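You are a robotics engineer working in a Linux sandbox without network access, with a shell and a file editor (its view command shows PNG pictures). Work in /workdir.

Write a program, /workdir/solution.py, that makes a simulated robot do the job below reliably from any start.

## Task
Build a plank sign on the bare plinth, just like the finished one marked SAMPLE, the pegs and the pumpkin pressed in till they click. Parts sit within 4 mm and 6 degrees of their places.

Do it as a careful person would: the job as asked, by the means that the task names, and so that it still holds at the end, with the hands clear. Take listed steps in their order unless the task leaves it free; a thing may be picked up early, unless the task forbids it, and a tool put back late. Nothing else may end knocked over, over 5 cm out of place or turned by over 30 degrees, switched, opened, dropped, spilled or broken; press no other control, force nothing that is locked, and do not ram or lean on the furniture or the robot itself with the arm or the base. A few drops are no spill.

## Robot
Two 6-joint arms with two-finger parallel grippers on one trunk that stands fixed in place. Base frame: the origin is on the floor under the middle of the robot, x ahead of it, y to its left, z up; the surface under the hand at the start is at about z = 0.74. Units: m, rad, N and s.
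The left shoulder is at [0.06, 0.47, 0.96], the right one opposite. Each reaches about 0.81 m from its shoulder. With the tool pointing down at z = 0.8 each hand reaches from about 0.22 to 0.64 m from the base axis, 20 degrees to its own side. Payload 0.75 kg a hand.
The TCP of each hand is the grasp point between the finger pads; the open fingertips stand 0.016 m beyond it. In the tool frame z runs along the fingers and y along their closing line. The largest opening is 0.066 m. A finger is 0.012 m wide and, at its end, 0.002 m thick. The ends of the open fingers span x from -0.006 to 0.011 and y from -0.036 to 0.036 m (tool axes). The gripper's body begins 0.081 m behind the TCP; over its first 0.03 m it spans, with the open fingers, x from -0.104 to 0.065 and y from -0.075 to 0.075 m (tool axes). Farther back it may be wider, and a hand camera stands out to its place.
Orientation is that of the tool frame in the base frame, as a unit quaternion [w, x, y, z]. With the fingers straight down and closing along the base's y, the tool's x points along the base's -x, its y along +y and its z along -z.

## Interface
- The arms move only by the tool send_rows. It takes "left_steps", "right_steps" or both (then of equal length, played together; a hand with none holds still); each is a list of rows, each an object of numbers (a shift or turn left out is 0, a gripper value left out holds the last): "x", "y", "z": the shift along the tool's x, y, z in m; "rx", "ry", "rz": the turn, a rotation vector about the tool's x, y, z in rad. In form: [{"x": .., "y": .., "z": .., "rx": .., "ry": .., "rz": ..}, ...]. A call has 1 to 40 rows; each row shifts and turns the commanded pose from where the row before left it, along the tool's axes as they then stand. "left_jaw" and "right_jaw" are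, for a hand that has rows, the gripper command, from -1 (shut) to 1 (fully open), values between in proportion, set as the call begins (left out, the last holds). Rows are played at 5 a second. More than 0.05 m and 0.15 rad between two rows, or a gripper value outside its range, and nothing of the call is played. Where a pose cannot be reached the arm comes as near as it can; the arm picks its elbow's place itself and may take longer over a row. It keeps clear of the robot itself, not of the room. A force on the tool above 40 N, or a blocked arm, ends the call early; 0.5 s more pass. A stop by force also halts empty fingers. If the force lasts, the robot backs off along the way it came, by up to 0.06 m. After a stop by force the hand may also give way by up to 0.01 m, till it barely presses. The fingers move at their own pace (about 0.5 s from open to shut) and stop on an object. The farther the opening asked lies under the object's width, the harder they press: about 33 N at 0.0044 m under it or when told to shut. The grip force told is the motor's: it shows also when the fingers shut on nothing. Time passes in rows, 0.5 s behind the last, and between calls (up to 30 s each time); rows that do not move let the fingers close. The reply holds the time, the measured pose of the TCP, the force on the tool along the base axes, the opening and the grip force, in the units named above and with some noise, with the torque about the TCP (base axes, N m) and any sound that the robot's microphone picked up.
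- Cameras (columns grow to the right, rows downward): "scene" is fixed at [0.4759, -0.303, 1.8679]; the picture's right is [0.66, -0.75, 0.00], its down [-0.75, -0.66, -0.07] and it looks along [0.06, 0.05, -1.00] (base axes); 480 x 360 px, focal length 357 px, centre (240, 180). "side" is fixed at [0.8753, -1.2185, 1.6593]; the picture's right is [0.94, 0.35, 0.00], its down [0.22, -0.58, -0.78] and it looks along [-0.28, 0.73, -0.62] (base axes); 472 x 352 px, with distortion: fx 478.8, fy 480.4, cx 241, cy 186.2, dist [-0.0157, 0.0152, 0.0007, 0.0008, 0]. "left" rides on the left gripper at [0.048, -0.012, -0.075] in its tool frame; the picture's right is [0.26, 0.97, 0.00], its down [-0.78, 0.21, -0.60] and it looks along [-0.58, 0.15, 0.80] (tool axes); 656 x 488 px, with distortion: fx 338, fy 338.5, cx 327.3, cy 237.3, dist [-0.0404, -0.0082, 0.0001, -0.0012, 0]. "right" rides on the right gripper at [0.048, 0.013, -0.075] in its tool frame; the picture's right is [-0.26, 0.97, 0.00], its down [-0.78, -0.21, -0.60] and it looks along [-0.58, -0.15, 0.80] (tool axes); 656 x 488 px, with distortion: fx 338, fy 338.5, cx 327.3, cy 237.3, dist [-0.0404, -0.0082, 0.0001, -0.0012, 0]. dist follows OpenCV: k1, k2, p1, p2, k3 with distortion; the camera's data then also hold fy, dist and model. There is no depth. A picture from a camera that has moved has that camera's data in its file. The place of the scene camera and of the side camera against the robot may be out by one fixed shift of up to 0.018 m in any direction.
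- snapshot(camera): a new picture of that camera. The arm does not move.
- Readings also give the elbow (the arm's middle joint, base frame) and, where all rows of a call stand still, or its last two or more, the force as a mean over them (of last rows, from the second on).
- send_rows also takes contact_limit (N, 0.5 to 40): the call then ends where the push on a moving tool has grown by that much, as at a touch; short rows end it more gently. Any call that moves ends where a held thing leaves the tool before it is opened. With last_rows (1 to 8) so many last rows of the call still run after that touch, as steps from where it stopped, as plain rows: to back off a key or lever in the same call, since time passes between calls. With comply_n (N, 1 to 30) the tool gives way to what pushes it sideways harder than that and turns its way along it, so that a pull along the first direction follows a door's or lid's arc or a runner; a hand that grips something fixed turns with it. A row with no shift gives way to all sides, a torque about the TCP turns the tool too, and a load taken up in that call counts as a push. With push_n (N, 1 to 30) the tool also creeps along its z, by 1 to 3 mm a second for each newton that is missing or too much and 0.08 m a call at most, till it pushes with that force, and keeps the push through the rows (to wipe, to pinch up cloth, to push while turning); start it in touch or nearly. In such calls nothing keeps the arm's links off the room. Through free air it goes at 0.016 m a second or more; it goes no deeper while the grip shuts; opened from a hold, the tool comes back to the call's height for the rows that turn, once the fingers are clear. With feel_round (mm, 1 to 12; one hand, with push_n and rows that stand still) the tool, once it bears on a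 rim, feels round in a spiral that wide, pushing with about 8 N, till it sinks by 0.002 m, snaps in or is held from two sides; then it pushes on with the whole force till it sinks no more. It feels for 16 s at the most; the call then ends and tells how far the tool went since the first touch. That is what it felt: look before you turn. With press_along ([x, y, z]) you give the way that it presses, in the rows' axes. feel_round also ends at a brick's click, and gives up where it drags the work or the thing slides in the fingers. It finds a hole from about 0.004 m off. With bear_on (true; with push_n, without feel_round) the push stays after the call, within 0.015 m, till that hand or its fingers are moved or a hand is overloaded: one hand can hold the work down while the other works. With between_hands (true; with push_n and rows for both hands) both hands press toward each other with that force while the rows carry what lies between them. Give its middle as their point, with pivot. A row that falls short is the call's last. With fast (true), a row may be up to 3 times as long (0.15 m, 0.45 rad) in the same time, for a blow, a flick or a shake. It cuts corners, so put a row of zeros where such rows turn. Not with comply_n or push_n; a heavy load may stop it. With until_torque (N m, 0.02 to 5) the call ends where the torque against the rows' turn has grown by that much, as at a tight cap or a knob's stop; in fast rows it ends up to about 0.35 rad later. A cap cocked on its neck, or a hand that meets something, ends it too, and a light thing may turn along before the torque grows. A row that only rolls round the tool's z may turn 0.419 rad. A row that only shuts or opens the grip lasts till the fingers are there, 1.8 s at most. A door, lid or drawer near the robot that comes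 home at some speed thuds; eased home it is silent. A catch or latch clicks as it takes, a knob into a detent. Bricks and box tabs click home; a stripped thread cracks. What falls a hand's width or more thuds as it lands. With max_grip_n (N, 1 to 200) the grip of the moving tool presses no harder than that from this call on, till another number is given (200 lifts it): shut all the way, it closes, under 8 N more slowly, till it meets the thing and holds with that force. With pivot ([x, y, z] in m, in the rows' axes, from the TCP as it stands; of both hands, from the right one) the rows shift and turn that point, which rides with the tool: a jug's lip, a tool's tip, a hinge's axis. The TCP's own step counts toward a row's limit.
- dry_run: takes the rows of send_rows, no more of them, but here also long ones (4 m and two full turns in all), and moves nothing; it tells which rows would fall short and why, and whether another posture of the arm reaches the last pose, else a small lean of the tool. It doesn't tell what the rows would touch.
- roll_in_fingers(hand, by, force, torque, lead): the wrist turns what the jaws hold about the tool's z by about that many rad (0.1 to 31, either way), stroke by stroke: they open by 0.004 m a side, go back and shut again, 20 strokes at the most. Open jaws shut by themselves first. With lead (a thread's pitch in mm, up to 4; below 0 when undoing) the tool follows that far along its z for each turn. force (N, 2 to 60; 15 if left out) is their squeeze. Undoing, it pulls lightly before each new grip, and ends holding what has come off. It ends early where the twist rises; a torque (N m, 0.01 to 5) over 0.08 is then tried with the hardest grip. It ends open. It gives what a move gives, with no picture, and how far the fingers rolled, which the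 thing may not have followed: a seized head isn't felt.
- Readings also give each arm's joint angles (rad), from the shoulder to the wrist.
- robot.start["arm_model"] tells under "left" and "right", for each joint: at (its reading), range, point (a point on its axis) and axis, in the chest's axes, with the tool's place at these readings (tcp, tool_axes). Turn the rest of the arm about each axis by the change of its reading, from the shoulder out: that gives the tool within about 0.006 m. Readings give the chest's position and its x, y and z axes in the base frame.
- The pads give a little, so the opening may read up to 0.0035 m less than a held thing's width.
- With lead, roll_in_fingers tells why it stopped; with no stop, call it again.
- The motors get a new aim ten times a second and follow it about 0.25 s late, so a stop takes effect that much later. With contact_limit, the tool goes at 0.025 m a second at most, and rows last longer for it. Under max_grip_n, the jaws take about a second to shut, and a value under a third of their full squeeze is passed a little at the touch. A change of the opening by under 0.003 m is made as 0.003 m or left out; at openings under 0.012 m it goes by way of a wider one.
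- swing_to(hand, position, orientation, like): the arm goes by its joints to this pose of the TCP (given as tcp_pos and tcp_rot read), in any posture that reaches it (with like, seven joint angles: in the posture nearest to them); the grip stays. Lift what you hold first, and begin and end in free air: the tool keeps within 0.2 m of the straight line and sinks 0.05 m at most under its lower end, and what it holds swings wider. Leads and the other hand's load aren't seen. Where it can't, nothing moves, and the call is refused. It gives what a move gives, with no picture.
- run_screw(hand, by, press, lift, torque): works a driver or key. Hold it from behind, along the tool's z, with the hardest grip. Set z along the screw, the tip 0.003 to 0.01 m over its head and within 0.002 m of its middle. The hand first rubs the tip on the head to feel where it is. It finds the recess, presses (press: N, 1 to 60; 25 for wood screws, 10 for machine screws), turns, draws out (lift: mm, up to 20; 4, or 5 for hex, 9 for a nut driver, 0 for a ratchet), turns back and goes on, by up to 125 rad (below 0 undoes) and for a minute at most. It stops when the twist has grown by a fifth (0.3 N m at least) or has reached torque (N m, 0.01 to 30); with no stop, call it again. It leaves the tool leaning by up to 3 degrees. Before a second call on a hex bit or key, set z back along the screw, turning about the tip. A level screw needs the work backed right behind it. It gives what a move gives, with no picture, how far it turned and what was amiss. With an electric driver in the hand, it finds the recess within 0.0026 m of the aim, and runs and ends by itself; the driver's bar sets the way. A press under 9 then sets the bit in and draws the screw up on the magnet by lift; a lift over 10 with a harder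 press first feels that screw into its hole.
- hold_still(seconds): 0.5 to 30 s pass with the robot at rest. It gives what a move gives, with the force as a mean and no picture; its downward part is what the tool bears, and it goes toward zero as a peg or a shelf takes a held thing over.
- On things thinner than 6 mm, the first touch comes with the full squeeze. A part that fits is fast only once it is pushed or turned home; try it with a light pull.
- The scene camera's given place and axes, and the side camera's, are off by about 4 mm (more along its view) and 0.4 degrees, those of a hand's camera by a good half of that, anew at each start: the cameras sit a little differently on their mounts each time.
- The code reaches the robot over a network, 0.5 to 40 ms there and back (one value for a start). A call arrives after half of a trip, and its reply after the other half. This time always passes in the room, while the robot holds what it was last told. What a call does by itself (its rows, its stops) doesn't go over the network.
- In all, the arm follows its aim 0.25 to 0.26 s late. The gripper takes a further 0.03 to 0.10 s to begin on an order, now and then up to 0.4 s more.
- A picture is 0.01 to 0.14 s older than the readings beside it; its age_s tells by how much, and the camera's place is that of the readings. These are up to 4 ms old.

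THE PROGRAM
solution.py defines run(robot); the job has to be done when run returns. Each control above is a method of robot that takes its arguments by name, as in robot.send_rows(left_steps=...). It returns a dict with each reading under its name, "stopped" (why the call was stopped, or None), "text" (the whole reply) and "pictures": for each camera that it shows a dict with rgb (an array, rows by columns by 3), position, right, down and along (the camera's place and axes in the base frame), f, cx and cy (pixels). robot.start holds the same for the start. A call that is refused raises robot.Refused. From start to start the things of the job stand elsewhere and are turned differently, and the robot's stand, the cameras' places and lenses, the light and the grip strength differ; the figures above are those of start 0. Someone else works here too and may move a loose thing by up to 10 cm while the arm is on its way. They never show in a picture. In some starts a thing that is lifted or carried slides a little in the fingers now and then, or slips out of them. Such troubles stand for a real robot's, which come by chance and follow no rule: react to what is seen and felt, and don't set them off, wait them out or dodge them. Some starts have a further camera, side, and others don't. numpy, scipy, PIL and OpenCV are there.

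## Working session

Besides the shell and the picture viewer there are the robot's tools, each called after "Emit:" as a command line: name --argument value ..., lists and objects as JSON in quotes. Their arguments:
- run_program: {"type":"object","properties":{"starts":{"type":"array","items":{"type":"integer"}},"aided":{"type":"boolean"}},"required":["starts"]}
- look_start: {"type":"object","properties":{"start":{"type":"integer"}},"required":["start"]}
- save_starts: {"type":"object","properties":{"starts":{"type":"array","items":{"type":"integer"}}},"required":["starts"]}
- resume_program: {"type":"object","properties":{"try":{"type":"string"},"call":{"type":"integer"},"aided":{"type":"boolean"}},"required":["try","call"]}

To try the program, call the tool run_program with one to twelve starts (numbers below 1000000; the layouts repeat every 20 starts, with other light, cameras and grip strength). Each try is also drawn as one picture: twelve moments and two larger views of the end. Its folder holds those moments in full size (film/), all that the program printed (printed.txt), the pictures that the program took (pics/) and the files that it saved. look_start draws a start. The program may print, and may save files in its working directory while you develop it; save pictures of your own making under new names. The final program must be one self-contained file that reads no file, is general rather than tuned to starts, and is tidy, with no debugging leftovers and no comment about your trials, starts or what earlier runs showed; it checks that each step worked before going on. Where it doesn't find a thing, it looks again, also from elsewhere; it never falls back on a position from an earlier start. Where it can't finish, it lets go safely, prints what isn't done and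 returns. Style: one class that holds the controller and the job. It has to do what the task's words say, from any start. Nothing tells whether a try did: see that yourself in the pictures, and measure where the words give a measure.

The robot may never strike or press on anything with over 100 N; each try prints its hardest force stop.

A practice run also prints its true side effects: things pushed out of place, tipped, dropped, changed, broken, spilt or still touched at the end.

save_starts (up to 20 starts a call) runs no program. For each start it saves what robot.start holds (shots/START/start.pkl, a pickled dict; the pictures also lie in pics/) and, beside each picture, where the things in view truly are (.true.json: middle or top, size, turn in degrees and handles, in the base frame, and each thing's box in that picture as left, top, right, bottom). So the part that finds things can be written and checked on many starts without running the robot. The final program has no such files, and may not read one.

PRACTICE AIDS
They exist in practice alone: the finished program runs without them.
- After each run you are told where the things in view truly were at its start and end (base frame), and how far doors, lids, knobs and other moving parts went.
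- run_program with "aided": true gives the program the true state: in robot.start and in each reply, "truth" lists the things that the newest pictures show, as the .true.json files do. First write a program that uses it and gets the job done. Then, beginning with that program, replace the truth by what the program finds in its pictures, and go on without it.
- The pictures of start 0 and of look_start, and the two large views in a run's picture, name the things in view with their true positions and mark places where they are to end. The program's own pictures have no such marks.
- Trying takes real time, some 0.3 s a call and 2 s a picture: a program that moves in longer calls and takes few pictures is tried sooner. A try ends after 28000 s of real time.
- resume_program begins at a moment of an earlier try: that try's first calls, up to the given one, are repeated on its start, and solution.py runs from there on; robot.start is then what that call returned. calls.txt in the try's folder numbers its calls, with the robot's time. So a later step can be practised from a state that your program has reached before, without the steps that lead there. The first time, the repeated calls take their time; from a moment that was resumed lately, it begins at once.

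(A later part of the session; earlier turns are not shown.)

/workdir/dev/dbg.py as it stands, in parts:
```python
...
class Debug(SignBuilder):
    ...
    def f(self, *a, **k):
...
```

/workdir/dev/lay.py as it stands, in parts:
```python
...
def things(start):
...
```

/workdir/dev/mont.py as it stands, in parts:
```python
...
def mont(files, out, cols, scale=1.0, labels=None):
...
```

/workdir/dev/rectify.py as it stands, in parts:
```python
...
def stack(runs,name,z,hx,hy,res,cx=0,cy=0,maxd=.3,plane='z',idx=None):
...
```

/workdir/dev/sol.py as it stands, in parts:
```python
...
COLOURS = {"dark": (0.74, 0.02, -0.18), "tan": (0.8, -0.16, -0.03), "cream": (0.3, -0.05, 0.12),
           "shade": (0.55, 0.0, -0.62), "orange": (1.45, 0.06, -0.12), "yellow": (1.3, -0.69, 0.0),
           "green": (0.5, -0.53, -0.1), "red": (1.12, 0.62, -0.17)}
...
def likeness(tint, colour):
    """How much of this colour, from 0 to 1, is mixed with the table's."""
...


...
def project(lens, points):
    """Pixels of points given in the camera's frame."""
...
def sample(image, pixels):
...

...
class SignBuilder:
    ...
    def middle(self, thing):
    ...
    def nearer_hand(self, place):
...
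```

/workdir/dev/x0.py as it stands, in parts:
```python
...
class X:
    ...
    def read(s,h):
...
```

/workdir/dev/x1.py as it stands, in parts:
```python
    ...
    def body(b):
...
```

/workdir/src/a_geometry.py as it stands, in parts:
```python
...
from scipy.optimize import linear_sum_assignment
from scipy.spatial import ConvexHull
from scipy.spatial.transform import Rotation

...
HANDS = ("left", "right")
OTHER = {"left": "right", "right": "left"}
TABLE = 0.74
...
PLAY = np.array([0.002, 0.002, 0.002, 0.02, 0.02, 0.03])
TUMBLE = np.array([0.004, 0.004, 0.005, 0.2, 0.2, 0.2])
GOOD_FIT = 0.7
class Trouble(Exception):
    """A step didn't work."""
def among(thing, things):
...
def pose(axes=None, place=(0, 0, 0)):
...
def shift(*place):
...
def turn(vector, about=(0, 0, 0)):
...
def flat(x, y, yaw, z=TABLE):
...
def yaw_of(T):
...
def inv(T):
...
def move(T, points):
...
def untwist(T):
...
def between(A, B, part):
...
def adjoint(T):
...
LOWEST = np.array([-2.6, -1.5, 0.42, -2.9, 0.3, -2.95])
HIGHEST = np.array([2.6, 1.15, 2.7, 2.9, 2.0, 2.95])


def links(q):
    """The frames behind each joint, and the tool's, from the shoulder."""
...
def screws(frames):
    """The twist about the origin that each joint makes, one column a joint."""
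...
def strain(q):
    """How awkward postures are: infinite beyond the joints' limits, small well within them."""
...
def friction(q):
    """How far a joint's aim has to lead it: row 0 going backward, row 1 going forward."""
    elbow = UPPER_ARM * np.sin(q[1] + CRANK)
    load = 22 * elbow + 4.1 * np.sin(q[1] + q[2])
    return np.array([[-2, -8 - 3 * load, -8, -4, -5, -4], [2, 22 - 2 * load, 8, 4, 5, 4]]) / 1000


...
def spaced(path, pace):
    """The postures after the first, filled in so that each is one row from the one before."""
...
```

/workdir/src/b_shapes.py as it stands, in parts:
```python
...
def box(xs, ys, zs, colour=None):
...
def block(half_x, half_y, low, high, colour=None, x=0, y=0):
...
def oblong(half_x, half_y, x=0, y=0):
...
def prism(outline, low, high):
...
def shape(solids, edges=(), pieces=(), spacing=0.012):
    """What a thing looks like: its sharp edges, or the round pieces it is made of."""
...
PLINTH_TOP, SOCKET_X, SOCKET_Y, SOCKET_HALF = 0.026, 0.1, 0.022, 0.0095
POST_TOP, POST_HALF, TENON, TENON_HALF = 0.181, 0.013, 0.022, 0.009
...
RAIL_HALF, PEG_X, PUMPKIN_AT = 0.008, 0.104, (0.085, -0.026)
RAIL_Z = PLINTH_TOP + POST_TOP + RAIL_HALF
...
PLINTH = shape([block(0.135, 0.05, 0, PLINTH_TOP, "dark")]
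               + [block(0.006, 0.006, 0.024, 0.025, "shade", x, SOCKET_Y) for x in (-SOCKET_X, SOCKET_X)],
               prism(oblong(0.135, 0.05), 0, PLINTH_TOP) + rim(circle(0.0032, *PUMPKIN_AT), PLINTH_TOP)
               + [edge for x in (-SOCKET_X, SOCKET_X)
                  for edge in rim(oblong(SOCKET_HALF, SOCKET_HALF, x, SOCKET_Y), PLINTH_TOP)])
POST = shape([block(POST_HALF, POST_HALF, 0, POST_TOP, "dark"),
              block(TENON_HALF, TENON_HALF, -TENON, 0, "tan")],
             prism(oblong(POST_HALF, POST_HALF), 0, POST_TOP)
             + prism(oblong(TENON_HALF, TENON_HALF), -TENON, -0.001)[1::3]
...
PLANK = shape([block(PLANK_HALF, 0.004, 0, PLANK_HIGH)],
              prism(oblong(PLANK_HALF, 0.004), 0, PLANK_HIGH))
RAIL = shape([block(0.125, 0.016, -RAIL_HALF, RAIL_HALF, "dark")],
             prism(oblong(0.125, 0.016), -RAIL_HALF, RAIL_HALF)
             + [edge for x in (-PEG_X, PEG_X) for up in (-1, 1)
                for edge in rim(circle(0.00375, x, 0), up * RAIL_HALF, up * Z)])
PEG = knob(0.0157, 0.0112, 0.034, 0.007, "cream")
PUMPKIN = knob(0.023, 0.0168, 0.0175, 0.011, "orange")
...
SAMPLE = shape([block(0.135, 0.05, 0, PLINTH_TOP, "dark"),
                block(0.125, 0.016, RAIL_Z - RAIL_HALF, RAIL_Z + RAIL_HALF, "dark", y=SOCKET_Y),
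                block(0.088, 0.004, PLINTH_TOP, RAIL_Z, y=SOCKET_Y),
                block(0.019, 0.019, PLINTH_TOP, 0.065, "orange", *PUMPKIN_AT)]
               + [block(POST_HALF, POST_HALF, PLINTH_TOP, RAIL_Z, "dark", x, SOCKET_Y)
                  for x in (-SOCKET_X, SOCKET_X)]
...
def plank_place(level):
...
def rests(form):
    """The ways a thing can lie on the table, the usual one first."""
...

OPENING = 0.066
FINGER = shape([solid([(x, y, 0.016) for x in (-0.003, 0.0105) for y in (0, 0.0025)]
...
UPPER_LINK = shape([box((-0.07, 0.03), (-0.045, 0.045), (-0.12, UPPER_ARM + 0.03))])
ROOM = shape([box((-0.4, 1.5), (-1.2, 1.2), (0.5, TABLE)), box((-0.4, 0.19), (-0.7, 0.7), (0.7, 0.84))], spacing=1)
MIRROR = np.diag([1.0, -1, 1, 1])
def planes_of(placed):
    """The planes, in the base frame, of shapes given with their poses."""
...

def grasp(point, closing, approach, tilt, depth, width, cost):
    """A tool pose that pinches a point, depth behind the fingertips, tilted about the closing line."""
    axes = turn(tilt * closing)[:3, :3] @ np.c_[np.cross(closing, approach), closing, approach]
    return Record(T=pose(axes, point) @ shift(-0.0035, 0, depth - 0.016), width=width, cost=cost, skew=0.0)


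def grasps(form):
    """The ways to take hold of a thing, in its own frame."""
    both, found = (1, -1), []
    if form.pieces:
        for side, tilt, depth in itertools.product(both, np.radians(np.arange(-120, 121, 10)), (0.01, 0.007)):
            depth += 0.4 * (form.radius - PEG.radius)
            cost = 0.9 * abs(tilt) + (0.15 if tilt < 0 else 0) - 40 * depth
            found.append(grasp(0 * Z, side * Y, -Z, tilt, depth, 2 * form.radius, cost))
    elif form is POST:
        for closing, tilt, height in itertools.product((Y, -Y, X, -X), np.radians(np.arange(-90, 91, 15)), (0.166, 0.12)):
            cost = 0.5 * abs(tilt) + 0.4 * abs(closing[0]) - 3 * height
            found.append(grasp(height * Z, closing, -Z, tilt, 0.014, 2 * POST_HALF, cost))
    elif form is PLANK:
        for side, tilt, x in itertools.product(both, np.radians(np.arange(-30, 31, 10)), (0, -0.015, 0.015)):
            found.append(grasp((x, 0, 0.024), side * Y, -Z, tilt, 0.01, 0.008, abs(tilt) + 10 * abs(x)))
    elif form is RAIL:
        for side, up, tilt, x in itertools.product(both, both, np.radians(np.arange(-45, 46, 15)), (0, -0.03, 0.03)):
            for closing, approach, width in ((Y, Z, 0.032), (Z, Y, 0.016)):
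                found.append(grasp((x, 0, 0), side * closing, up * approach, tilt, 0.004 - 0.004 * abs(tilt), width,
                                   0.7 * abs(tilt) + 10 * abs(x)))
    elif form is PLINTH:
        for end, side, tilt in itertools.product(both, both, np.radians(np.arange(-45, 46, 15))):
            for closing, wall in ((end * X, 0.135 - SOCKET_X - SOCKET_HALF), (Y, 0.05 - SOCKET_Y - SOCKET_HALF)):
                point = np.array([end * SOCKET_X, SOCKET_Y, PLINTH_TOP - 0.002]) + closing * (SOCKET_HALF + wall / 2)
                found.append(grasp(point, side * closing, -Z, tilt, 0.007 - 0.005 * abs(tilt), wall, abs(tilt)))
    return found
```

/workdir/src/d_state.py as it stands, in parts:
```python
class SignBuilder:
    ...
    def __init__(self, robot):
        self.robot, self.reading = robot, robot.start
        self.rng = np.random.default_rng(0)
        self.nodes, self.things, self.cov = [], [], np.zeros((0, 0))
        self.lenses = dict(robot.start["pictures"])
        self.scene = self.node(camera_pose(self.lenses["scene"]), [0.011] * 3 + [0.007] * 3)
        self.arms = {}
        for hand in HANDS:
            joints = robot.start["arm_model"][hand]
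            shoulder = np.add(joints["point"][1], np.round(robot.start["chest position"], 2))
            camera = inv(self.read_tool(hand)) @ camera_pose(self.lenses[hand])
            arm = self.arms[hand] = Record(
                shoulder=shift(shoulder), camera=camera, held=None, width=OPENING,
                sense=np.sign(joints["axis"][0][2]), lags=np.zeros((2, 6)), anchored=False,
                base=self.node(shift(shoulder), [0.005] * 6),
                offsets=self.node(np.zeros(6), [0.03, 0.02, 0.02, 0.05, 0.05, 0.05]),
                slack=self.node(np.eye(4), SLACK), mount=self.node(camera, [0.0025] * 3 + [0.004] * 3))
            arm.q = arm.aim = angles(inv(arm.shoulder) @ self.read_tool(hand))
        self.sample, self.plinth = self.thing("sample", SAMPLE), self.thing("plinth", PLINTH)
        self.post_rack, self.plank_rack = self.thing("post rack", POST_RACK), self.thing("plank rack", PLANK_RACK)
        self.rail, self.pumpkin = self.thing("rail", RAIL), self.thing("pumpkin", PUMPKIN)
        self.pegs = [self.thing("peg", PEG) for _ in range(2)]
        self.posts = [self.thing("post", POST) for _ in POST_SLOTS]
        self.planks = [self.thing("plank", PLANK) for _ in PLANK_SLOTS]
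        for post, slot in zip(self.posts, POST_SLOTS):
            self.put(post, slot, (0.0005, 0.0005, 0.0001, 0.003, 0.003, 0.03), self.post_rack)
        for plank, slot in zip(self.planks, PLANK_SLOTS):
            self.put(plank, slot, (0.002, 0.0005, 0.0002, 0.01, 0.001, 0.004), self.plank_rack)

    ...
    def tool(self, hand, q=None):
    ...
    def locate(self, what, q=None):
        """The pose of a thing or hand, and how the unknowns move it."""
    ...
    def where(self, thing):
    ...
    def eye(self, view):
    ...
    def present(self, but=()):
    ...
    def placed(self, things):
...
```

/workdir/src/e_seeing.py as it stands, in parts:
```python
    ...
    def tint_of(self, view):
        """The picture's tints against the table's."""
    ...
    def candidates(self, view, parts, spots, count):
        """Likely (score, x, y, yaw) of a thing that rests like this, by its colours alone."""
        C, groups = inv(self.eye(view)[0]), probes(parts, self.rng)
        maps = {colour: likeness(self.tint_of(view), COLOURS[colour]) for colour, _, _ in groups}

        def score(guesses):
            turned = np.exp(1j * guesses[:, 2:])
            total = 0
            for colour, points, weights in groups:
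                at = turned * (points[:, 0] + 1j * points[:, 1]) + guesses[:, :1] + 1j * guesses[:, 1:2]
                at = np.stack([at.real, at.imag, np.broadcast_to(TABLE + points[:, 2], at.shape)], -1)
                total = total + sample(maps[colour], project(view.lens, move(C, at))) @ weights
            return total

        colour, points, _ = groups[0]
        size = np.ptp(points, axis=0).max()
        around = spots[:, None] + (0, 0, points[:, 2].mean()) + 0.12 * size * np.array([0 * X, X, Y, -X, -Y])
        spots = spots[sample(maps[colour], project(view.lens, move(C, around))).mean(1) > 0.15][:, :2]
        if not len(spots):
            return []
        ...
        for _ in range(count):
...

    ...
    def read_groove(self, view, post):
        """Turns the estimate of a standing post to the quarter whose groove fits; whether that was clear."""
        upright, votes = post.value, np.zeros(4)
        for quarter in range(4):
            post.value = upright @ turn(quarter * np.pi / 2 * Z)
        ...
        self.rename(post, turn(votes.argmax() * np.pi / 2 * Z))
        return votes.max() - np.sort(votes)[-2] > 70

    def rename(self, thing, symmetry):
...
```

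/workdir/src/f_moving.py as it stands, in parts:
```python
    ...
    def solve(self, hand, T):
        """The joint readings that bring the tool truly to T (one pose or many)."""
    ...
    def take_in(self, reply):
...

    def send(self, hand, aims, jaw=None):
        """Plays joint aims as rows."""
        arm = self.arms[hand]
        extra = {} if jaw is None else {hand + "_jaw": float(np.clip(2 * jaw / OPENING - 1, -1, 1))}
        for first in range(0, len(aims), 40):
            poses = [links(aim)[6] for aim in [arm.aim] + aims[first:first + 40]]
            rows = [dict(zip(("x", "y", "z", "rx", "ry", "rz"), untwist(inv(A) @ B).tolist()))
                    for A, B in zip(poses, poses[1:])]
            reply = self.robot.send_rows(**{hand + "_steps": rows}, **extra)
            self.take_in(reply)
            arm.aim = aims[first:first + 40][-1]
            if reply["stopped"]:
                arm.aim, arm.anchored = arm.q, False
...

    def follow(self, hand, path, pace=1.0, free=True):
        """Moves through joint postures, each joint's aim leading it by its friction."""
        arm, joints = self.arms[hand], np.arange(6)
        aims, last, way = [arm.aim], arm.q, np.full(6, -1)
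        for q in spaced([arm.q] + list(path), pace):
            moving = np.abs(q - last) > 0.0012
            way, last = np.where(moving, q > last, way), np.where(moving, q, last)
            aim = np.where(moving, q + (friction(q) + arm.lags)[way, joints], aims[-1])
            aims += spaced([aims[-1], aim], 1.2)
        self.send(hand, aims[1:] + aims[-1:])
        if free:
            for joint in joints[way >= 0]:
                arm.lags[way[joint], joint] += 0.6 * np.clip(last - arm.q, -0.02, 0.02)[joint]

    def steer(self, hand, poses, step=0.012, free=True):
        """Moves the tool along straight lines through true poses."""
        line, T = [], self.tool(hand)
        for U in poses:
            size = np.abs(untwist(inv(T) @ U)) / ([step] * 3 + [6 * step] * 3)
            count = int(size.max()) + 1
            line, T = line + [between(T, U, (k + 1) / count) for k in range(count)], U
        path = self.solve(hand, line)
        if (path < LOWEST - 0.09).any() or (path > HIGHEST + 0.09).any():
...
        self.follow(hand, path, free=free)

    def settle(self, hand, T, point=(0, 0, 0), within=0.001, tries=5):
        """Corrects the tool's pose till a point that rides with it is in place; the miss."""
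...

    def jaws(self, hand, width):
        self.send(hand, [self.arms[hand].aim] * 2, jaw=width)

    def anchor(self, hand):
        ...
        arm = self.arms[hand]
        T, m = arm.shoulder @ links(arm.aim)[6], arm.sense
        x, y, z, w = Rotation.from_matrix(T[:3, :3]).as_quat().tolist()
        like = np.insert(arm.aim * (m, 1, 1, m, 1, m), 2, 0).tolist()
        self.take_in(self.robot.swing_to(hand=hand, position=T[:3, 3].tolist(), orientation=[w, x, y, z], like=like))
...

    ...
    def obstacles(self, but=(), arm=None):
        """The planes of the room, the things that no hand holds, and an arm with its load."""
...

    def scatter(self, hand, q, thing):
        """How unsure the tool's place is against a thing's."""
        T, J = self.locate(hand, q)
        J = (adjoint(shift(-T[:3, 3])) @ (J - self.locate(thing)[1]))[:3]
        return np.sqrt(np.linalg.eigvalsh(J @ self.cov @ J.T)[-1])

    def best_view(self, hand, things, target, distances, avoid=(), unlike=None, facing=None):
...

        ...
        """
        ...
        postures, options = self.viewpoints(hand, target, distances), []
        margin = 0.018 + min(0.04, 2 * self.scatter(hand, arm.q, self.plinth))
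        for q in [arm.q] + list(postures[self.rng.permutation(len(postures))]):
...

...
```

```bash
cd /workdir; cat runs/010_start23/log.txt; cat runs/010_start24/log.txt | grep -v "ok:.*bad: \[\]"; ls runs/010_start23; cat runs/010_start23/calls.txt | head -20
```

```text
> survey @0 t=0
> find sample @5 t=10
< find (True, array([0.791, 0.079, 0.74 ]), -76) cpu 1.5
> find post rack @5 t=10
< find (True, array([ 0.406, -0.492,  0.74 ]), -67) cpu 1.0
> find plank rack @5 t=10
< find (True, array([0.511, 0.119, 0.74 ]), -85) cpu 0.7
> find plinth @5 t=10
< find (True, array([ 0.702, -0.228,  0.74 ]), -130) cpu 0.6
> find rail @5 t=10
< find (True, array([ 0.507, -0.19 ,  0.748]), 85) cpu 0.7
  see 5 left d 5.3mm 2.4deg ok: 7 bad: []
  see 5 right d 6.2mm 3.3deg ok: 7 bad: []
  see 7 left d 2.3mm 0.9deg ok: 11 bad: []
  see 9 left d 3.1mm 0.5deg ok: 11 bad: []
  see 11 left d 1.2mm 0.1deg ok: 8 bad: []
> sort_planks @11 t=36
  see 13 left d 0.0mm 0.0deg ok: 0 bad: []
  see 15 left d 1.9mm 0.1deg ok: 11 bad: []
  see 18 right d 8.7mm 0.6deg ok: 10 bad: []
  see 21 right d 1.3mm 0.3deg ok: 6 bad: []
  see 23 right d 0.8mm 0.2deg ok: 9 bad: []
  see 25 right d 0.9mm 0.2deg ok: 8 bad: []
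> find_groove post @25 t=80
  see 27 right d 0.2mm 0.1deg ok: 7 bad: ['post']
  see 29 right d 1.3mm 0.1deg ok: 5 bad: ['post']
  see 31 right d 0.1mm 0.1deg ok: 7 bad: ['post']
  see 33 right d 1.1mm 0.2deg ok: 4 bad: []
> find_groove post @33 t=102
  see 35 right d 0.4mm 0.1deg ok: 10 bad: []
  see 35 scene d 3.6mm 0.2deg ok: 11 bad: ['plank']
> search pumpkin @35 t=106
  see 37 right d 0.7mm 0.1deg ok: 9 bad: []
  see 39 right d 0.8mm 0.1deg ok: 7 bad: []
> fit_knob pumpkin @39 t=120
< fit_knob (True, array([ 0.428, -0.263,  0.762]), array([0.838, 0.537, 0.1  ])) cpu 2.2
> search peg @39 t=120
  see 41 right d 0.7mm 0.0deg ok: 4 bad: []
  see 43 right d 0.7mm 0.1deg ok: 4 bad: []
> fit_knob peg @43 t=129
< fit_knob (True, array([ 0.364, -0.052,  0.757]), array([-0.719, -0.683,  0.128])) cpu 2.0
> search peg @43 t=129
  see 45 right d 1.3mm 0.0deg ok: 7 bad: []
  see 47 right d 1.0mm 0.2deg ok: 4 bad: []
> fit_knob peg @47 t=139
< fit_knob (True, array([ 0.596, -0.458,  0.758]), array([-0.299, -0.943,  0.144])) cpu 2.0
(array([[ 0.413, -0.552,  1.439],
       [ 1.692, -0.1  ,  1.564],
       [ 0.274,  0.042,  1.877],
       [ 1.2  ,  0.697,  1.493],
       [ 1.375, -0.801,  1.623]], dtype=float32), array([[ 0.213,  0.018,  1.769],
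       [ 1.335, -0.681,  1.601],
       [ 0.608, -0.533,  1.475],
       [ 1.03 ,  0.6  ,  1.444],
       [ 1.406,  0.153,  1.522]], dtype=float32))
[np.float64(2.0), np.float64(4.0), np.float64(-0.0), np.float64(3.0), np.float64(1.0)] [-156, -66]
left [ 0.015  0.006 -0.004 -0.013 -0.017 -0.031] [[  1.7  -3.3 -10.8   3.3   6.7  -1.8]
 [  0.6  -4.4  -8.2   4.3  -0.4  -1.5]]
right [ 0.011 -0.002 -0.001 -0.016 -0.057 -0.007] [[  1.3  -6.1 -11.2   0.2   3.6   2.2]
 [ -0.2  -6.1  -8.6   1.5  -1.7  -3.8]]
True /workdir/runs/010_start23
> survey @0 t=0
> find sample @5 t=9
< find (True, array([0.806, 0.265, 0.74 ]), -73) cpu 1.7
> find post rack @5 t=9
< find (True, array([ 0.477, -0.407,  0.74 ]), -89) cpu 1.1
> find plank rack @5 t=9
< find (True, array([0.532, 0.231, 0.74 ]), -77) cpu 0.7
> find plinth @5 t=9
< find (True, array([ 0.578, -0.082,  0.74 ]), -77) cpu 0.6
> find rail @5 t=9
< find (True, array([ 0.35 , -0.127,  0.748]), 132) cpu 0.8
  see 5 left d 4.6mm 1.8deg ok: 6 bad: ['rail']
> sort_planks @13 t=42
  see 20 right d 3.4mm 0.8deg ok: 10 bad: ['post']
  see 24 right d 1.1mm 0.2deg ok: 10 bad: ['post']
> find_groove post @26 t=86
  see 28 right d 0.2mm 0.1deg ok: 8 bad: ['post']
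> find_groove post @30 t=96
> search pumpkin @32 t=102
> fit_knob pumpkin @36 t=111
< fit_knob (False, array([0.386, 0.283, 0.761]), array([-0.19, -0.82,  0.54])) cpu 2.0
> fit_knob pumpkin @40 t=119
< fit_knob (False, array([0.579, 0.145, 0.761]), array([-0.088, -0.991,  0.101])) cpu 1.9
> fit_knob pumpkin @44 t=126
< fit_knob (False, array([0.476, 0.113, 0.761]), array([-0.232, -0.968,  0.101])) cpu 2.2
> fit_knob pumpkin @50 t=139
< fit_knob (False, array([ 0.304, -0.355,  0.761]), array([-0.39 , -0.746,  0.54 ])) cpu 2.0
> fit_knob pumpkin @54 t=155
< fit_knob (False, array([ 0.595, -0.424,  0.761]), array([0.859, 0.503, 0.101])) cpu 0.9
> fit_knob pumpkin @60 t=175
< fit_knob (True, array([ 0.49, -0.55,  0.76]), array([-0.994,  0.088,  0.071])) cpu 2.4
> search peg @60 t=175
> fit_knob peg @64 t=191
< fit_knob (True, array([ 0.296, -0.362,  0.756]), array([-0.507, -0.854,  0.116])) cpu 2.1
> search peg @64 t=191
> fit_knob peg @68 t=201
< fit_knob (True, array([ 0.557, -0.296,  0.755]), array([0.995, 0.031, 0.092])) cpu 2.4
(array([[ 0.329, -0.513,  1.445],
       [ 1.632, -0.056,  1.513],
       [ 0.218,  0.065,  1.819],
       [ 1.11 ,  0.739,  1.452],
       [ 1.369, -0.783,  1.593]], dtype=float32), array([[ 0.212,  0.046,  1.791],
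       [ 1.296, -0.688,  1.553],
       [ 0.47 , -0.478,  1.465],
       [ 1.   ,  0.596,  1.352],
       [ 1.39 ,  0.134,  1.485]], dtype=float32))
[np.float64(2.0), np.float64(4.0), np.float64(-0.0), np.float64(3.0), np.float64(1.0)] [-179, -89]
left [-0.003  0.008 -0.007 -0.001  0.026 -0.025] [[  0.5 -12.1  -2.6  -1.2   4.9   5.4]
 [  1.4 -11.   -9.3  -2.8  -2.4  -0.8]]
right [-0.003  0.004  0.004 -0.004  0.02   0.023] [[  3.3  -8.9  -5.9  -5.1   3.2   3.1]
 [  0.4 -11.3  -7.8  -2.6   2.9   0.2]]
True /workdir/runs/010_start24
calls.txt
ck_047_end.pkl
film
film.png
log.txt
pics
printed.txt
solution.py
v005_left.jpg
v005_right.jpg
v007_left.jpg
v009_left.jpg
v011_left.jpg
v013_left.jpg
v015_left.jpg
v018_right.jpg
v021_right.jpg
v023_right.jpg
v025_right.jpg
v027_right.jpg
v029_right.jpg
v031_right.jpg
v033_right.jpg
v035_right.jpg
v035_scene.jpg
v037_right.jpg
v039_right.jpg
v041_right.jpg
v043_right.jpg
v045_right.jpg
v047_right.jpg
1 4.8 s send_rows
2 8.7 s send_rows
3 9.5 s swing_to
4 10.3 s swing_to
5 10.3 s snapshot
6 21.0 s send_rows
7 21.0 s snapshot
8 29.8 s send_rows
9 29.8 s snapshot
10 35.9 s send_rows
11 36.0 s snapshot
12 38.9 s send_rows
13 38.9 s snapshot
14 44.2 s send_rows
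15 44.2 s snapshot
16 50.4 s send_rows
17 56.3 s send_rows
18 56.3 s snapshot
19 65.7 s send_rows
20 67.4 s send_rows
```

```bash
cd /workdir && cat > dev/m.py <<'E'
import sys,glob
from mont import mont
run=glob.glob(f'/workdir/runs/{sys.argv[1]}*')[0]; cols=int(sys.argv[2]); sc=float(sys.argv[3])
fs=[]
for a in sys.argv[4:]:
    if '-' in a:
        lo,hi=map(int,a.split('-')); fs+=[f for f in sorted(glob.glob(run+'/v*.jpg')) if lo<=int(f.split('/')[-1][1:].split('_')[0])<=hi]
    else: fs+=sorted(glob.glob(run+'/v%03d*.jpg'%int(a)))
mont(fs,'/workdir/dev/a.png',cols,sc,[f.split('/')[-1][:-4] for f in fs])
E
python dev/m.py 010_start23 3 .7 13 27 29 33 39 43
```

```text
(no output)
```

View /workdir/dev/a.png

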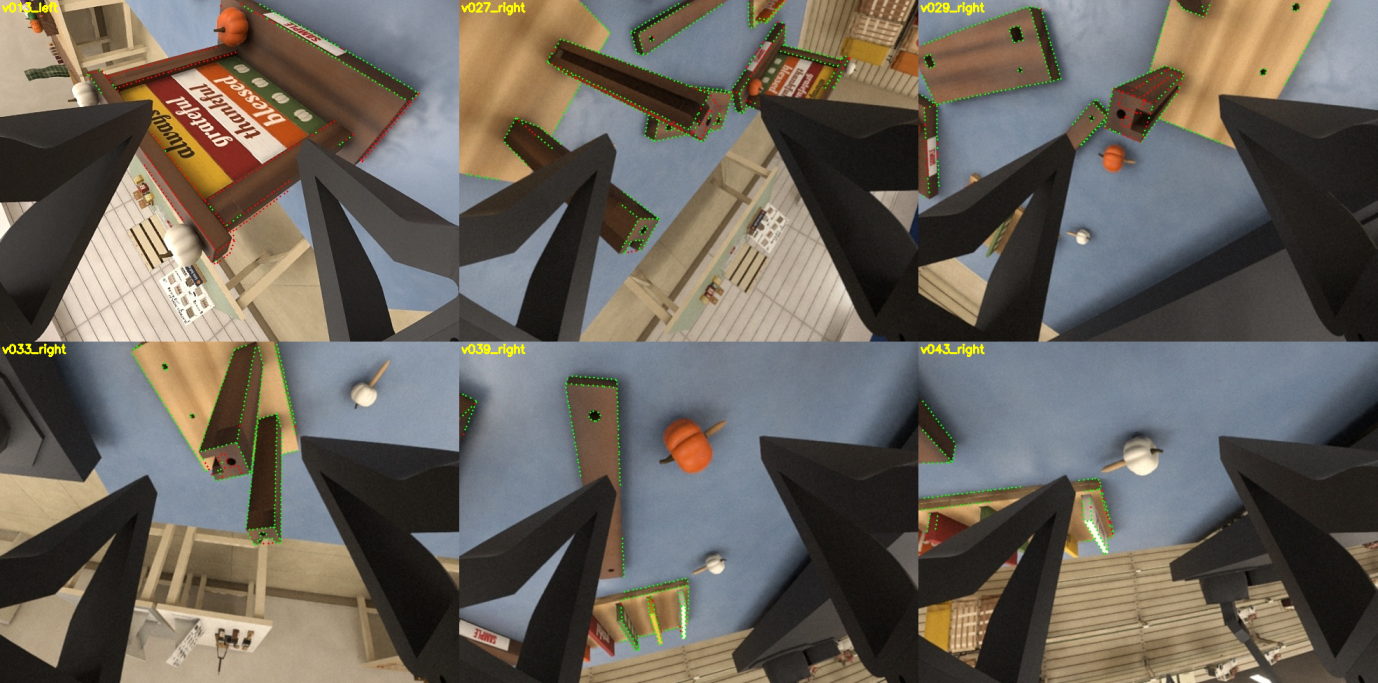

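```bash
cd /workdir && python - <<'E'
def sub(p,a,b):
    s=open(p).read(); assert a in s,(p,a); open(p,'w').write(s.replace(a,b))
B='src/b_shapes.py'
sub(B,'''POST = shape([block(POST_HALF, POST_HALF, 0, POST_TOP, "dark"),
              block(TENON_HALF, TENON_HALF, -TENON, 0, "tan")],
             prism(''','''PLAIN_POST = shape([block(POST_HALF, POST_HALF, 0, POST_TOP, "dark"), block(TENON_HALF, TENON_HALF, -TENON, 0, "tan")],
                   prism(oblong(POST_HALF, POST_HALF), 0, POST_TOP))
POST = shape(PLAIN_POST.solids,
             prism(''')
s=open(B).read(); s=s[:s.index("def grasp(point")]+'''def grasp(point, closing, approach, tilt, depth, width, cost):
    """A tool pose that pinches a point, depth behind the fingertips, tilted about the closing line."""
    axes = turn(tilt * closing)[:3, :3] @ np.c_[np.cross(closing, approach), closing, approach]
    return Record(T=pose(axes, point) @ shift(-0.0035, 0, depth - 0.016), width=width, cost=cost, depth=depth)


def degrees(limit, step):
    return np.radians(np.arange(-limit, limit + 1, step))


def grasps(form):
    """The ways to take hold of a thing, in its own frame."""
    both, found = (1, -1), []
    if form.pieces:
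        for tilt, depth in itertools.product(degrees(140, 10), (0.01, 0.007, 0.004)):
            cost = 0.9 * abs(tilt) + 0.15 * (tilt < 0) - 120 * depth
            found.append(grasp(0 * Z, Y, -Z, tilt, depth * form.radius / PEG.radius, 2 * form.radius, cost))
    elif form is POST:
        for closing, tilt, height in itertools.product((Y, -Y, X, -X), degrees(90, 15), (0.166, 0.125, 0.085)):
            found.append(grasp(height * Z, closing, -Z, tilt, 0.016, 2 * POST_HALF, 0.3 * abs(closing[0]) + 4 * height))
    elif form is PLANK:
        for side, tilt, x in itertools.product(both, degrees(30, 10), (0, -0.015, 0.015, -0.03, 0.03)):
            found.append(grasp((x, 0, 0.026), side * Y, -Z, tilt, 0.01, 0.008, 1.5 * abs(tilt) + 20 * abs(x)))
    elif form is RAIL:
        for side, up, tilt, x in itertools.product(both, both, degrees(45, 15), (0, -0.03, 0.03)):
            for closing, approach, width in ((Y, Z, 0.032), (Z, Y, 0.016)):
                found.append(grasp((x, 0, 0), side * closing, up * approach, tilt, 0.0035 - 0.004 * abs(tilt), width,
                                   0.7 * abs(tilt) + 15 * abs(x)))
    elif form is PLINTH:
        for end, side, tilt in itertools.product(both, both, degrees(40, 10)):
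            for closing, wall in ((end * X, 0.135 - SOCKET_X - SOCKET_HALF), (Y, 0.05 - SOCKET_Y - SOCKET_HALF)):
                point = np.array([end * SOCKET_X, SOCKET_Y, PLINTH_TOP - 0.002]) + closing * (SOCKET_HALF + wall / 2)
                found.append(grasp(point, side * closing, -Z, tilt, 0.005 - 0.005 * abs(tilt), wall, abs(tilt)))
    return found


def approaches(form, hold):
    """Tool poses, with their costs, from which shutting the fingers leads to this grasp."""
    if form.pieces:
        return [(turn(roll * Z) @ hold.T, 0) for roll in degrees(180, 10)[1:]]
    pinched = np.array([0.0035, 0, 0.016 - hold.depth])
    return [(hold.T @ turn(skew * X, pinched), 4 * abs(skew)) for skew in degrees(0 if form is POST else 32, 4)]
'''
open(B,'w').write(s)
sub('src/d_state.py','self.thing("post", POST)','self.thing("post", PLAIN_POST)')
sub('src/d_state.py','arm.q = arm.aim = angles','arm.q = arm.aim = arm.sent = angles')
Ee='src/e_seeing.py'
sub(Ee,'''        upright, votes = post.value, np.zeros(4)
''','''        upright, votes, post.form = post.value, np.zeros(4), POST
''')
sub(Ee,'''        return votes.max() - np.sort(votes)[-2] > 70
''','''        post.form = POST if votes.max() - np.sort(votes)[-2] > 70 else PLAIN_POST
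        return post.form is POST
''')
sub(Ee,'''        maps = {colour: likeness(self.tint_of(view), COLOURS[colour]) for colour, _, _ in groups}
''','''        maps = {colour: likeness(self.tint_of(view), COLOURS[colour]) for colour, _, _ in groups}
        for other in self.present():
            if other.form.pieces or other.form is PLANK or other.form is SAMPLE:
                hull = cv2.convexHull(np.int32(project(view.lens, move(C @ self.where(other), other.form.cloud)) + 0.5))
                for image in maps.values():
                    cv2.fillConvexPoly(image, hull, 0)
''')
sub('src/a_geometry.py','''HIGHEST = np.array([2.6, 1.15, 2.7, 2.9, 2.0, 2.95])
''','''HIGHEST = np.array([2.6, 1.15, 2.7, 2.9, 2.0, 2.95])
STIFFNESS = np.array([60, 265, 227, 20, 37, 10])
''')
sub('src/a_geometry.py','''    return np.array([[-2, -8 - 3 * load, -8, -4, -5, -4], [2, 22 - 2 * load, 8, 4, 5, 4]]) / 1000''','''    return np.array([[-1, -16 - 3 * load, -16, -4, -2, -3], [2, 14 - 2 * load, 0, 4, 4, 3]]) / 1000''')
sub('src/a_geometry.py','''TUMBLE = ''','''SLIP = np.array([0.003, 0.0003, 0.003, 0.005, 0.06, 0.005])
TUMBLE = ''')
F='src/f_moving.py'
s=open(F).read(); i=s.index("    def send(self"); j=s.index("    def settle(self")
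s=s[:i]+'''    def send(self, hand, aims, jaw=None):
        """Plays joint aims as rows."""
        arm = self.arms[hand]
        extra = {} if jaw is None else {hand + "_jaw": float(np.clip(2 * jaw / OPENING - 1, -1, 1))}
        aims = spaced([arm.sent] + aims, 1.2)
        for first in range(0, len(aims), 40):
            poses = [links(aim)[6] for aim in [arm.sent] + aims[first:first + 40]]
            rows = [dict(zip(("x", "y", "z", "rx", "ry", "rz"), untwist(inv(A) @ B).tolist()))
                    for A, B in zip(poses, poses[1:])]
            reply = self.robot.send_rows(**{hand + "_steps": rows}, **extra)
            self.take_in(reply)
            arm.sent = aims[first:first + 40][-1]
            if reply["stopped"]:
                arm.aim, arm.sent, arm.anchored = arm.q, arm.q, False
                raise Trouble(f"the {hand} arm was stopped: {reply['stopped']}")
        return reply

    def follow(self, hand, path, pace=1.0, push=None):
        """Moves through joint postures, each joint's aim leading it by its friction.

        A push is a force and its point in the tool's frame; it builds up over the first rows.
        """
        arm, joints = self.arms[hand], np.arange(6)
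        aims, last, way, before = [], arm.q, np.full(6, -1), arm.sent - arm.aim
        postures = spaced([arm.q] + list(path), pace)
        for count, q in enumerate(postures + postures[-1:] * (4 - len(postures) if push else 0)):
            moving = np.abs(q - last) > 0.0012
            way, last = np.where(moving, q > last, way), np.where(moving, q, last)
            arm.aim = np.where(moving, q + (friction(q) + arm.lags)[way, joints], arm.aim)
            give, part = np.zeros(6), min(1, (count + 1) / 4) if push else 1
            if push:
                frames = self.frames(hand, q)
                give = np.r_[push[0], np.cross(move(frames[6], push[1]), push[0])] @ screws(frames) / STIFFNESS
            aims.append(arm.aim + before + part * (give - before))
        reply = self.send(hand, aims + aims[-1:])
        if push is None:
            for joint in joints[way >= 0]:
                arm.lags[way[joint], joint] += 0.6 * np.clip(last - arm.q, -0.02, 0.02)[joint]
        return reply

    def line(self, hand, start, poses, step):
        """The postures that move the tool along straight lines through true poses."""
        points = []
        for A, B in zip([start] + poses, poses):
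            count = int((np.abs(untwist(inv(A) @ B)) / ([step] * 3 + [6 * step] * 3)).max()) + 1
            points += [between(A, B, (k + 1) / count) for k in range(count)]
        return self.solve(hand, points)

    def steer(self, hand, poses, step=0.012, push=None):
        path = self.line(hand, self.tool(hand), poses, step)
        if (path < LOWEST - 0.12).any() or (path > HIGHEST + 0.12).any():
            raise Trouble(f"a line is out of the {hand} arm's reach")
        return self.follow(hand, path, push=push)

'''+s[j:]
s=s.replace("self.send(hand, [self.arms[hand].aim] * 2, jaw=width)","self.send(hand, [self.arms[hand].sent] * 2, jaw=width)")
s=s.replace("T, m = arm.shoulder @ links(arm.aim)[6], arm.sense","T, m = arm.shoulder @ links(arm.sent)[6], arm.sense").replace("np.insert(arm.aim * (m","np.insert(arm.sent * (m")
s=s.replace('''    def scatter(self, hand, q, thing):
        """How unsure the tool's place is against a thing's."""
        T, J = self.locate(hand, q)
        J = (adjoint(shift(-T[:3, 3])) @ (J - self.locate(thing)[1]))[:3]
''','''    def scatter(self, what, other, point=(0, 0, 0)):
        """How unsure a point of a hand or thing is against another thing."""
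        T, J = self.locate(what)
        J = (adjoint(shift(-move(T, point))) @ (J - self.locate(other)[1]))[:3]
''').replace("self.scatter(hand, arm.q, self.plinth)","self.scatter(hand, self.plinth)")
open(F,'w').write(s)
E
cat > src/h_planning.py <<'E'

    # ------------------------------------------------------------ planning

    def goals(self, thing, site=None):
        """The poses in the sign that a part may take, with the plinth where it is or at a site."""
        site = self.where(self.plinth) if site is None else site
        if thing.form is POST:
            places = [shift(-SOCKET_X, SOCKET_Y, PLINTH_TOP), shift(SOCKET_X, SOCKET_Y, PLINTH_TOP) @ turn(np.pi * Z)]
        elif thing.form is PLANK:
            places = [plank_place([plank is thing for plank in self.planks].index(True))]
        elif thing.form is RAIL:
            places = [shift(0, SOCKET_Y, RAIL_Z) @ turn(np.pi * axis) for axis in (0 * X, X, Y, Z)]
        elif thing.form is PEG:
            places = [shift(x, SOCKET_Y, RAIL_Z + RAIL_HALF + PEG.half_height) for x in (-PEG_X, PEG_X)]
        else:
            places = [shift(*PUMPKIN_AT, PLINTH_TOP + PUMPKIN.half_height)]
        taken = [(inv(self.where(self.plinth)) @ self.where(other))[:3, 3]
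                 for other in self.things if other.seated and other.form is thing.form and other is not thing]
        places = [T for T in places if all(np.linalg.norm(T[:3, 3] - at) > 0.02 for at in taken)]
        rolls = degrees(180, 15)[1:] if thing.form.pieces else [0]
        return np.array([site @ T @ turn(roll * Z) for T in places for roll in rolls])

    def span(self, thing, goal):
        """How far over its goal a part begins to go in, and at most how far over it it is let go."""
        if thing.form is PLANK:
            over = self.where(self.plinth)[2, 3] + PLINTH_TOP + POST_TOP - goal[2, 3]
            return over + 0.016, max(0, over - 0.04)
        return 0.012 + (TENON if thing.form is POST else -thing.form.tip - thing.form.half_height if thing.form.pieces else 0), 0

    def effort(self, hand, poses, rise, sink=0):
        """How awkward it is to reach tool poses, to back off from them and to rise above them."""
        at, backed, above = (strain(self.solve(hand, T)) for T in (
            shift(0, 0, sink) @ poses, shift(0, 0, sink) @ poses @ shift(0, 0, -0.04), shift(0, 0, rise) @ poses))
        return at + above / 2 + np.minimum(backed, 1e6) / 4

    def fits_in(self, hand, thing, hold, T, rise, planes, own):
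        """Whether the hand has room to take or leave a thing at tool pose T, and to lift it."""
        width, everything = min(OPENING, hold.width + SPARE), np.vstack([planes, own])
        checks = ((T, width, everything), (T @ shift(0, 0, -0.04), width, everything),
                  (shift(0, 0, rise / 2) @ T, hold.width, planes), (shift(0, 0, rise) @ T, hold.width, planes))
        return all(self.room(hand, self.solve(hand, U), near, opening, finger_planes=planes) > 0
                   for U, opening, near in checks)

    def lift_of(self, thing):
        return 0.055 if thing.form.pieces else 0.04

    def plan(self, thing, goals, extra=0.0, span=(0.03, 0)):
        """The best hand, grasp and goal for moving a thing, or None."""
        start, holds, options = self.where(thing), grasps(thing.form), []
        planes, lift = self.obstacles(but=[thing]), self.lift_of(thing)
        for hand, hold in itertools.product(HANDS, holds):
            ways, costs = map(np.array, zip(*approaches(thing.form, hold)))
            takes = costs + self.effort(hand, start @ ways, lift)
            if takes.min() < 20:
                gives = extra + self.effort(hand, goals @ hold.T, *span)
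                options.append((hold.cost + takes.min() + gives.min(), hand, hold, ways, takes, gives))
        best = Record(cost=20)
        for bound, hand, hold, ways, takes, gives in sorted(options, key=lambda option: option[0]):
            if bound > best.cost - 0.05:
                break
            slack = best.cost - bound
            take = next((k for k in np.argsort(takes)[:12] if takes[k] < takes.min() + slack and self.fits_in(
                hand, thing, hold, start @ ways[k], lift, planes, planes_of([(thing.form, start)]))), None)
            if take is None:
                continue
            lowest = shift(0, 0, span[1]) @ goals
            give = next((k for k in np.argsort(gives)[:25] if gives[k] < gives.min() + slack and self.fits_in(
                hand, thing, hold, lowest[k] @ hold.T, span[0] - span[1], planes, planes_of([(thing.form, lowest[k])]))), None)
            if give is not None and hold.cost + takes[take] + gives[give] < best.cost:
                best = Record(cost=hold.cost + takes[take] + gives[give], thing=thing, hand=hand, hold=hold,
                              way=ways[take], goal=goals[give])
        return best if best.cost < 20 else None

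    def plan_into_sign(self, thing, site=None):
        goals = self.goals(thing, site)
        return self.plan(thing, goals, span=self.span(thing, goals[0]))

    @staticmethod
    def clearance(placed, form, rest, states):
        """How far a thing that rests at each (x, y, yaw) is, seen from above, from all that is placed."""
        def cell(points):
            return (points[..., :2] - (0, -0.8)) / 0.004

        free = np.full((400, 260), 255, np.uint8)
        for other, T in placed:
            cv2.fillConvexPoly(free, cv2.convexHull(np.int32(cell(move(T, other.cloud)) + 0.5)), 0)
        distance = np.minimum(cv2.distanceTransform(free, cv2.DIST_L2, 5), 100) * np.float32(0.004)
        points = move(rest, form.cloud)[:, :2]
        points = points[np.unique(np.round(points / 0.02), axis=0, return_index=True)[1]]
        corners = move(rest, np.vstack([body.points for body in form.solids]))[:, :2]
        points = np.vstack([points, corners[ConvexHull(corners).vertices]]) @ (1, 1j)
        at = np.exp(1j * states[:, 2:]) * points + states[:, :1] + 1j * states[:, 1:2]
        return sample(distance, cell(np.stack([at.real, at.imag], -1))).min(1)

    def fixed(self):
        return self.placed([self.post_rack, self.plank_rack, self.sample]) + [(PLATFORM, np.eye(4))]

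    def loose(self):
        return [thing for thing in self.present() if not thing.seated and thing.parent is None
                and not among(thing, (self.post_rack, self.plank_rack, self.sample, self.plinth))]

    def site_costs(self, states):
        """How ill each (x, y, yaw) of the plinth suits the building."""
        at = states[:, :1] + 1j * states[:, 1:2] + np.exp(1j * states[:, 2:]) * (SOCKET_X * np.array([0, -1, 1]) + SOCKET_Y * 1j)
        away = {hand: np.abs(at - complex(*arm.shoulder[:2, 3])) for hand, arm in self.arms.items()}
        planker = self.nearer_hand(self.middle(self.plank_rack))
        planks, posts = away[planker][:, 0], away[OTHER[planker]].max(1)
        beside = self.clearance(self.placed(self.planks + self.posts), BOARD, np.eye(4), states)
        return (np.exp((planks - 0.53) / 0.025) + np.exp((posts - 0.69) / 0.03) + np.exp((0.085 - beside) / 0.02)) / 3

    def plinth_way(self):
        """Poses that lead the plinth over the table to a good site, clear of racks and the sample."""
        T = self.where(self.plinth)
        axes = [now + step * np.arange(np.ceil((low - now) / step), np.floor((high - now) / step) + 1)
                for now, step, low, high in ((T[0, 3], 0.015, 0.23, 0.8), (T[1, 3], 0.015, -0.42, 0.42))]
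        axes.append(yaw_of(T) + np.radians(7.5) * np.arange(-16, 17))
        grid = np.stack(np.meshgrid(*axes, indexing="ij"), -1)
        states = grid.reshape(-1, 3)
        first = np.linalg.norm(states - (*T[:2, 3], yaw_of(T)), axis=1).argmin()
        hard = self.clearance(self.fixed(), PLINTH, np.eye(4), states)
        toll = 1 + 6 * np.exp(-hard / 0.012) + np.where(hard < min(0.012, hard[first] - 0.002), 1e3, 0)
        for thing in self.loose():
            toll += 0.6 * (self.clearance(self.placed([thing]), PLINTH, np.eye(4), states) < 0.02)
        index, links_, size = np.arange(len(states)).reshape(grid.shape[:3]), [], grid.shape[:3]
        for step in list(itertools.product((-1, 0, 1), repeat=3))[14:]:
            a, b = (index[tuple(slice(max(0, way * k), n + min(0, way * k)) for k, n in zip(step, size))].ravel()
                    for way in (1, -1))
            links_.append((a, b, np.linalg.norm(np.multiply(step, (0.015, 0.015, 0.022))) * (toll[a] + toll[b]) / 2))
        a, b, length = map(np.concatenate, zip(*links_))
        cost, before = dijkstra(csr_matrix((length, (a, b)), (len(states),) * 2), False, first, True)
        cost = cost + self.site_costs(states) + 0.3 * np.exp(-hard / 0.012) + 0.15 * (cost > 0)
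        way = [cost.argmin()]
        while way[-1] != first:
            way.append(before[way[-1]])
        way = states[way[::-1]]
        way[1:-1] = (way[:-2] + way[1:-1] + way[2:]) / 3
        return [flat(*state) for state in way]

    def plan_drag(self, way):
        """The hand and grasp that take the plinth farthest along its way, or None."""
        options, planes = [], self.obstacles(but=[self.plinth])
        for hand, hold in itertools.product(HANDS, grasps(PLINTH)):
            for T, cost in approaches(PLINTH, hold):
                efforts = self.effort(hand, np.array(way) @ T, 0.0)
                count = np.argmin(np.r_[efforts < 4, False])
                if count > 1:
                    options.append((hold.cost + cost + efforts[:count].max() / 2, count, hand, hold, T))

        def worth(option):
            return option[0] + 3 * (1 - option[1] / len(way)) + (option[1] < len(way))

        best = None
        for cost, count, hand, hold, T in sorted(options, key=worth)[:60]:
            if best and worth((cost, count)) >= worth(best):
                break
            if self.fits_in(hand, self.plinth, hold, way[0] @ T, 0.0, planes, planes_of([(PLINTH, way[0])])):
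                clear = [self.room(hand, self.solve(hand, U @ T), planes, hold.width + SPARE) > 0.003 for U in way[:count]]
                option = cost, np.argmin(clear + [False]), hand, hold, T
                if option[1] > 1 and (best is None or worth(option) < worth(best)):
                    best = option
        return best and Record(thing=self.plinth, count=best[1], hand=best[2], hold=best[3], way=best[4])

    def plan_parking(self, thing, way):
        """A move of a part to a free place, off the plinth's way, from where it can go into the sign."""
        rest = rests(thing.form)[0]
        states = np.array(list(itertools.product(np.arange(0.24, 0.66, 0.03), np.arange(-0.66, 0.67, 0.03), degrees(180, 30)[1:])))
        others = self.placed([other for other in self.loose() if other is not thing]) + [(PLINTH, T) for T in way]
        room = self.clearance(self.fixed() + others, thing.form, rest, states)
        tall = self.clearance([(BOARD, way[-1])] + self.placed([post for post in self.posts if not post.seated]),
                              thing.form, rest, states)
        keep = (room > 0.022) & (tall > 0.06)
        places = np.array([flat(*state) @ rest for state in states[keep]])
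        onward, goals = np.full(len(places), np.inf), self.goals(thing, way[-1])
        for hand, hold in itertools.product(HANDS, grasps(thing.form)):
            final = hold.cost + self.effort(hand, goals @ hold.T, *self.span(thing, goals[0])).min()
            for T in [hold.T, turn(np.pi * Z) @ hold.T][:1 + bool(thing.form.pieces)]:
                if final < 4 and (rest @ T)[2, 2] < -0.6:
                    onward = np.minimum(onward, final + self.effort(hand, places @ T, self.lift_of(thing)))
        extra = onward + 2 * np.exp(-room[keep] / 0.025) + 4 * np.exp(-tall[keep] / 0.05)
        extra += np.linalg.norm(places[:, :2, 3] - self.where(thing)[:2, 3], axis=1)
        best = np.argsort(extra)[:1500]
        twins = [np.eye(4), turn(np.pi * (Z if thing.form.pieces else X))]
        return self.plan(thing, np.vstack([places[best] @ twin for twin in twins]), np.tile(extra[best], 2))
E
python - <<'E'
def sub(p,a,b):
    s=open(p).read(); assert a in s,(p,a); open(p,'w').write(s.replace(a,b))
sub('/workdir/src/a_geometry.py','''from scipy.spatial import ConvexHull
''','''from scipy.sparse import csr_matrix
from scipy.sparse.csgraph import dijkstra
from scipy.spatial import ConvexHull
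''')
sub('/workdir/src/b_shapes.py','''ROOM = shape([box((-0.4, 1.5), (-1.2, 1.2), (0.5, TABLE)), box((-0.4, 0.19), (-0.7, 0.7), (0.7, 0.84))], spacing=1)''','''PLATFORM = shape([box((-0.4, 0.19), (-0.9, 0.9), (0.7, 0.84))], spacing=1)
ROOM = shape([box((-0.4, 1.5), (-1.2, 1.2), (0.5, TABLE))] + PLATFORM.solids, spacing=1)
BOARD = shape([block(SOCKET_X + POST_HALF, POST_HALF, 0, RAIL_Z, y=SOCKET_Y)], spacing=0.02)''')
sub('/workdir/src/b_shapes.py','OPENING = 0.066','OPENING, SPARE = 0.066, 0.014')
E
python - <<'E'
import json,sys
sys.path.insert(0,'/workdir/dev')
import os; os.chdir('/workdir')
from lay import things
import glob
for s in range(20):
    T=things(s); n=[t['name'] for t in T]
    print(s,[k for k,c in (('post and peg rack',1),('plank rack',1),('finished sample sign',1),('cream pumpkin peg',2),('orange wooden pumpkin',1),('grooved post',2)) if n.count(k)<c], [(t['yaw'],t['tilt']) for t in T if 'pumpkin' in t['name']])
E
```

```text
0 ['finished sample sign'] [(62.0, 84), (-60.0, 84), (-170.0, 55)]
1 ['finished sample sign'] [(-149.0, 84), (99.0, 2), (-38.0, 84)]
2 [] [(-135.0, 84), (20.0, 84), (159.0, 84)]
3 ['finished sample sign'] [(124.0, 84), (-8.0, 84), (-62.0, 84)]
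4 ['post and peg rack', 'finished sample sign'] [(20.0, 84), (113.0, 84), (4.0, 84)]
5 ['post and peg rack', 'finished sample sign'] [(124.0, 84), (-63.0, 2), (-80.0, 84)]
6 ['finished sample sign'] [(148.0, 84), (-168.0, 84), (-127.0, 84)]
7 ['finished sample sign'] [(167.0, 84), (167.0, 84), (-65.0, 84)]
8 ['finished sample sign'] [(39.0, 84), (-39.0, 84), (179.0, 84)]
9 ['post and peg rack', 'finished sample sign'] [(-166.0, 84), (-56.0, 4), (48.0, 84)]
10 ['finished sample sign'] [(-166.0, 84), (-9.0, 84), (-117.0, 84)]
11 ['post and peg rack', 'finished sample sign'] [(-57.0, 84), (-82.0, 84), (-33.0, 84)]
12 ['post and peg rack', 'finished sample sign'] [(71.0, 84), (62.0, 84), (-42.0, 84)]
13 ['post and peg rack', 'finished sample sign'] [(-116.0, 84), (126.0, 84), (170.0, 84)]
14 ['post and peg rack', 'finished sample sign'] [(-165.0, 84), (-63.0, 84), (0.0, 84)]
15 ['finished sample sign'] [(135.0, 84), (-33.0, 84), (29.0, 84)]
16 ['plank rack', 'finished sample sign'] [(-140.0, 84), (6.0, 84), (-174.0, 84)]
17 ['post and peg rack', 'finished sample sign'] [(55.0, 84), (-59.0, 84), (160.0, 84)]
18 ['finished sample sign'] [(-110.0, 84), (25.0, 84), (16.0, 84)]
19 ['finished sample sign'] [(-93.0, 84), (78.0, 84), (20.0, 84)]
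```

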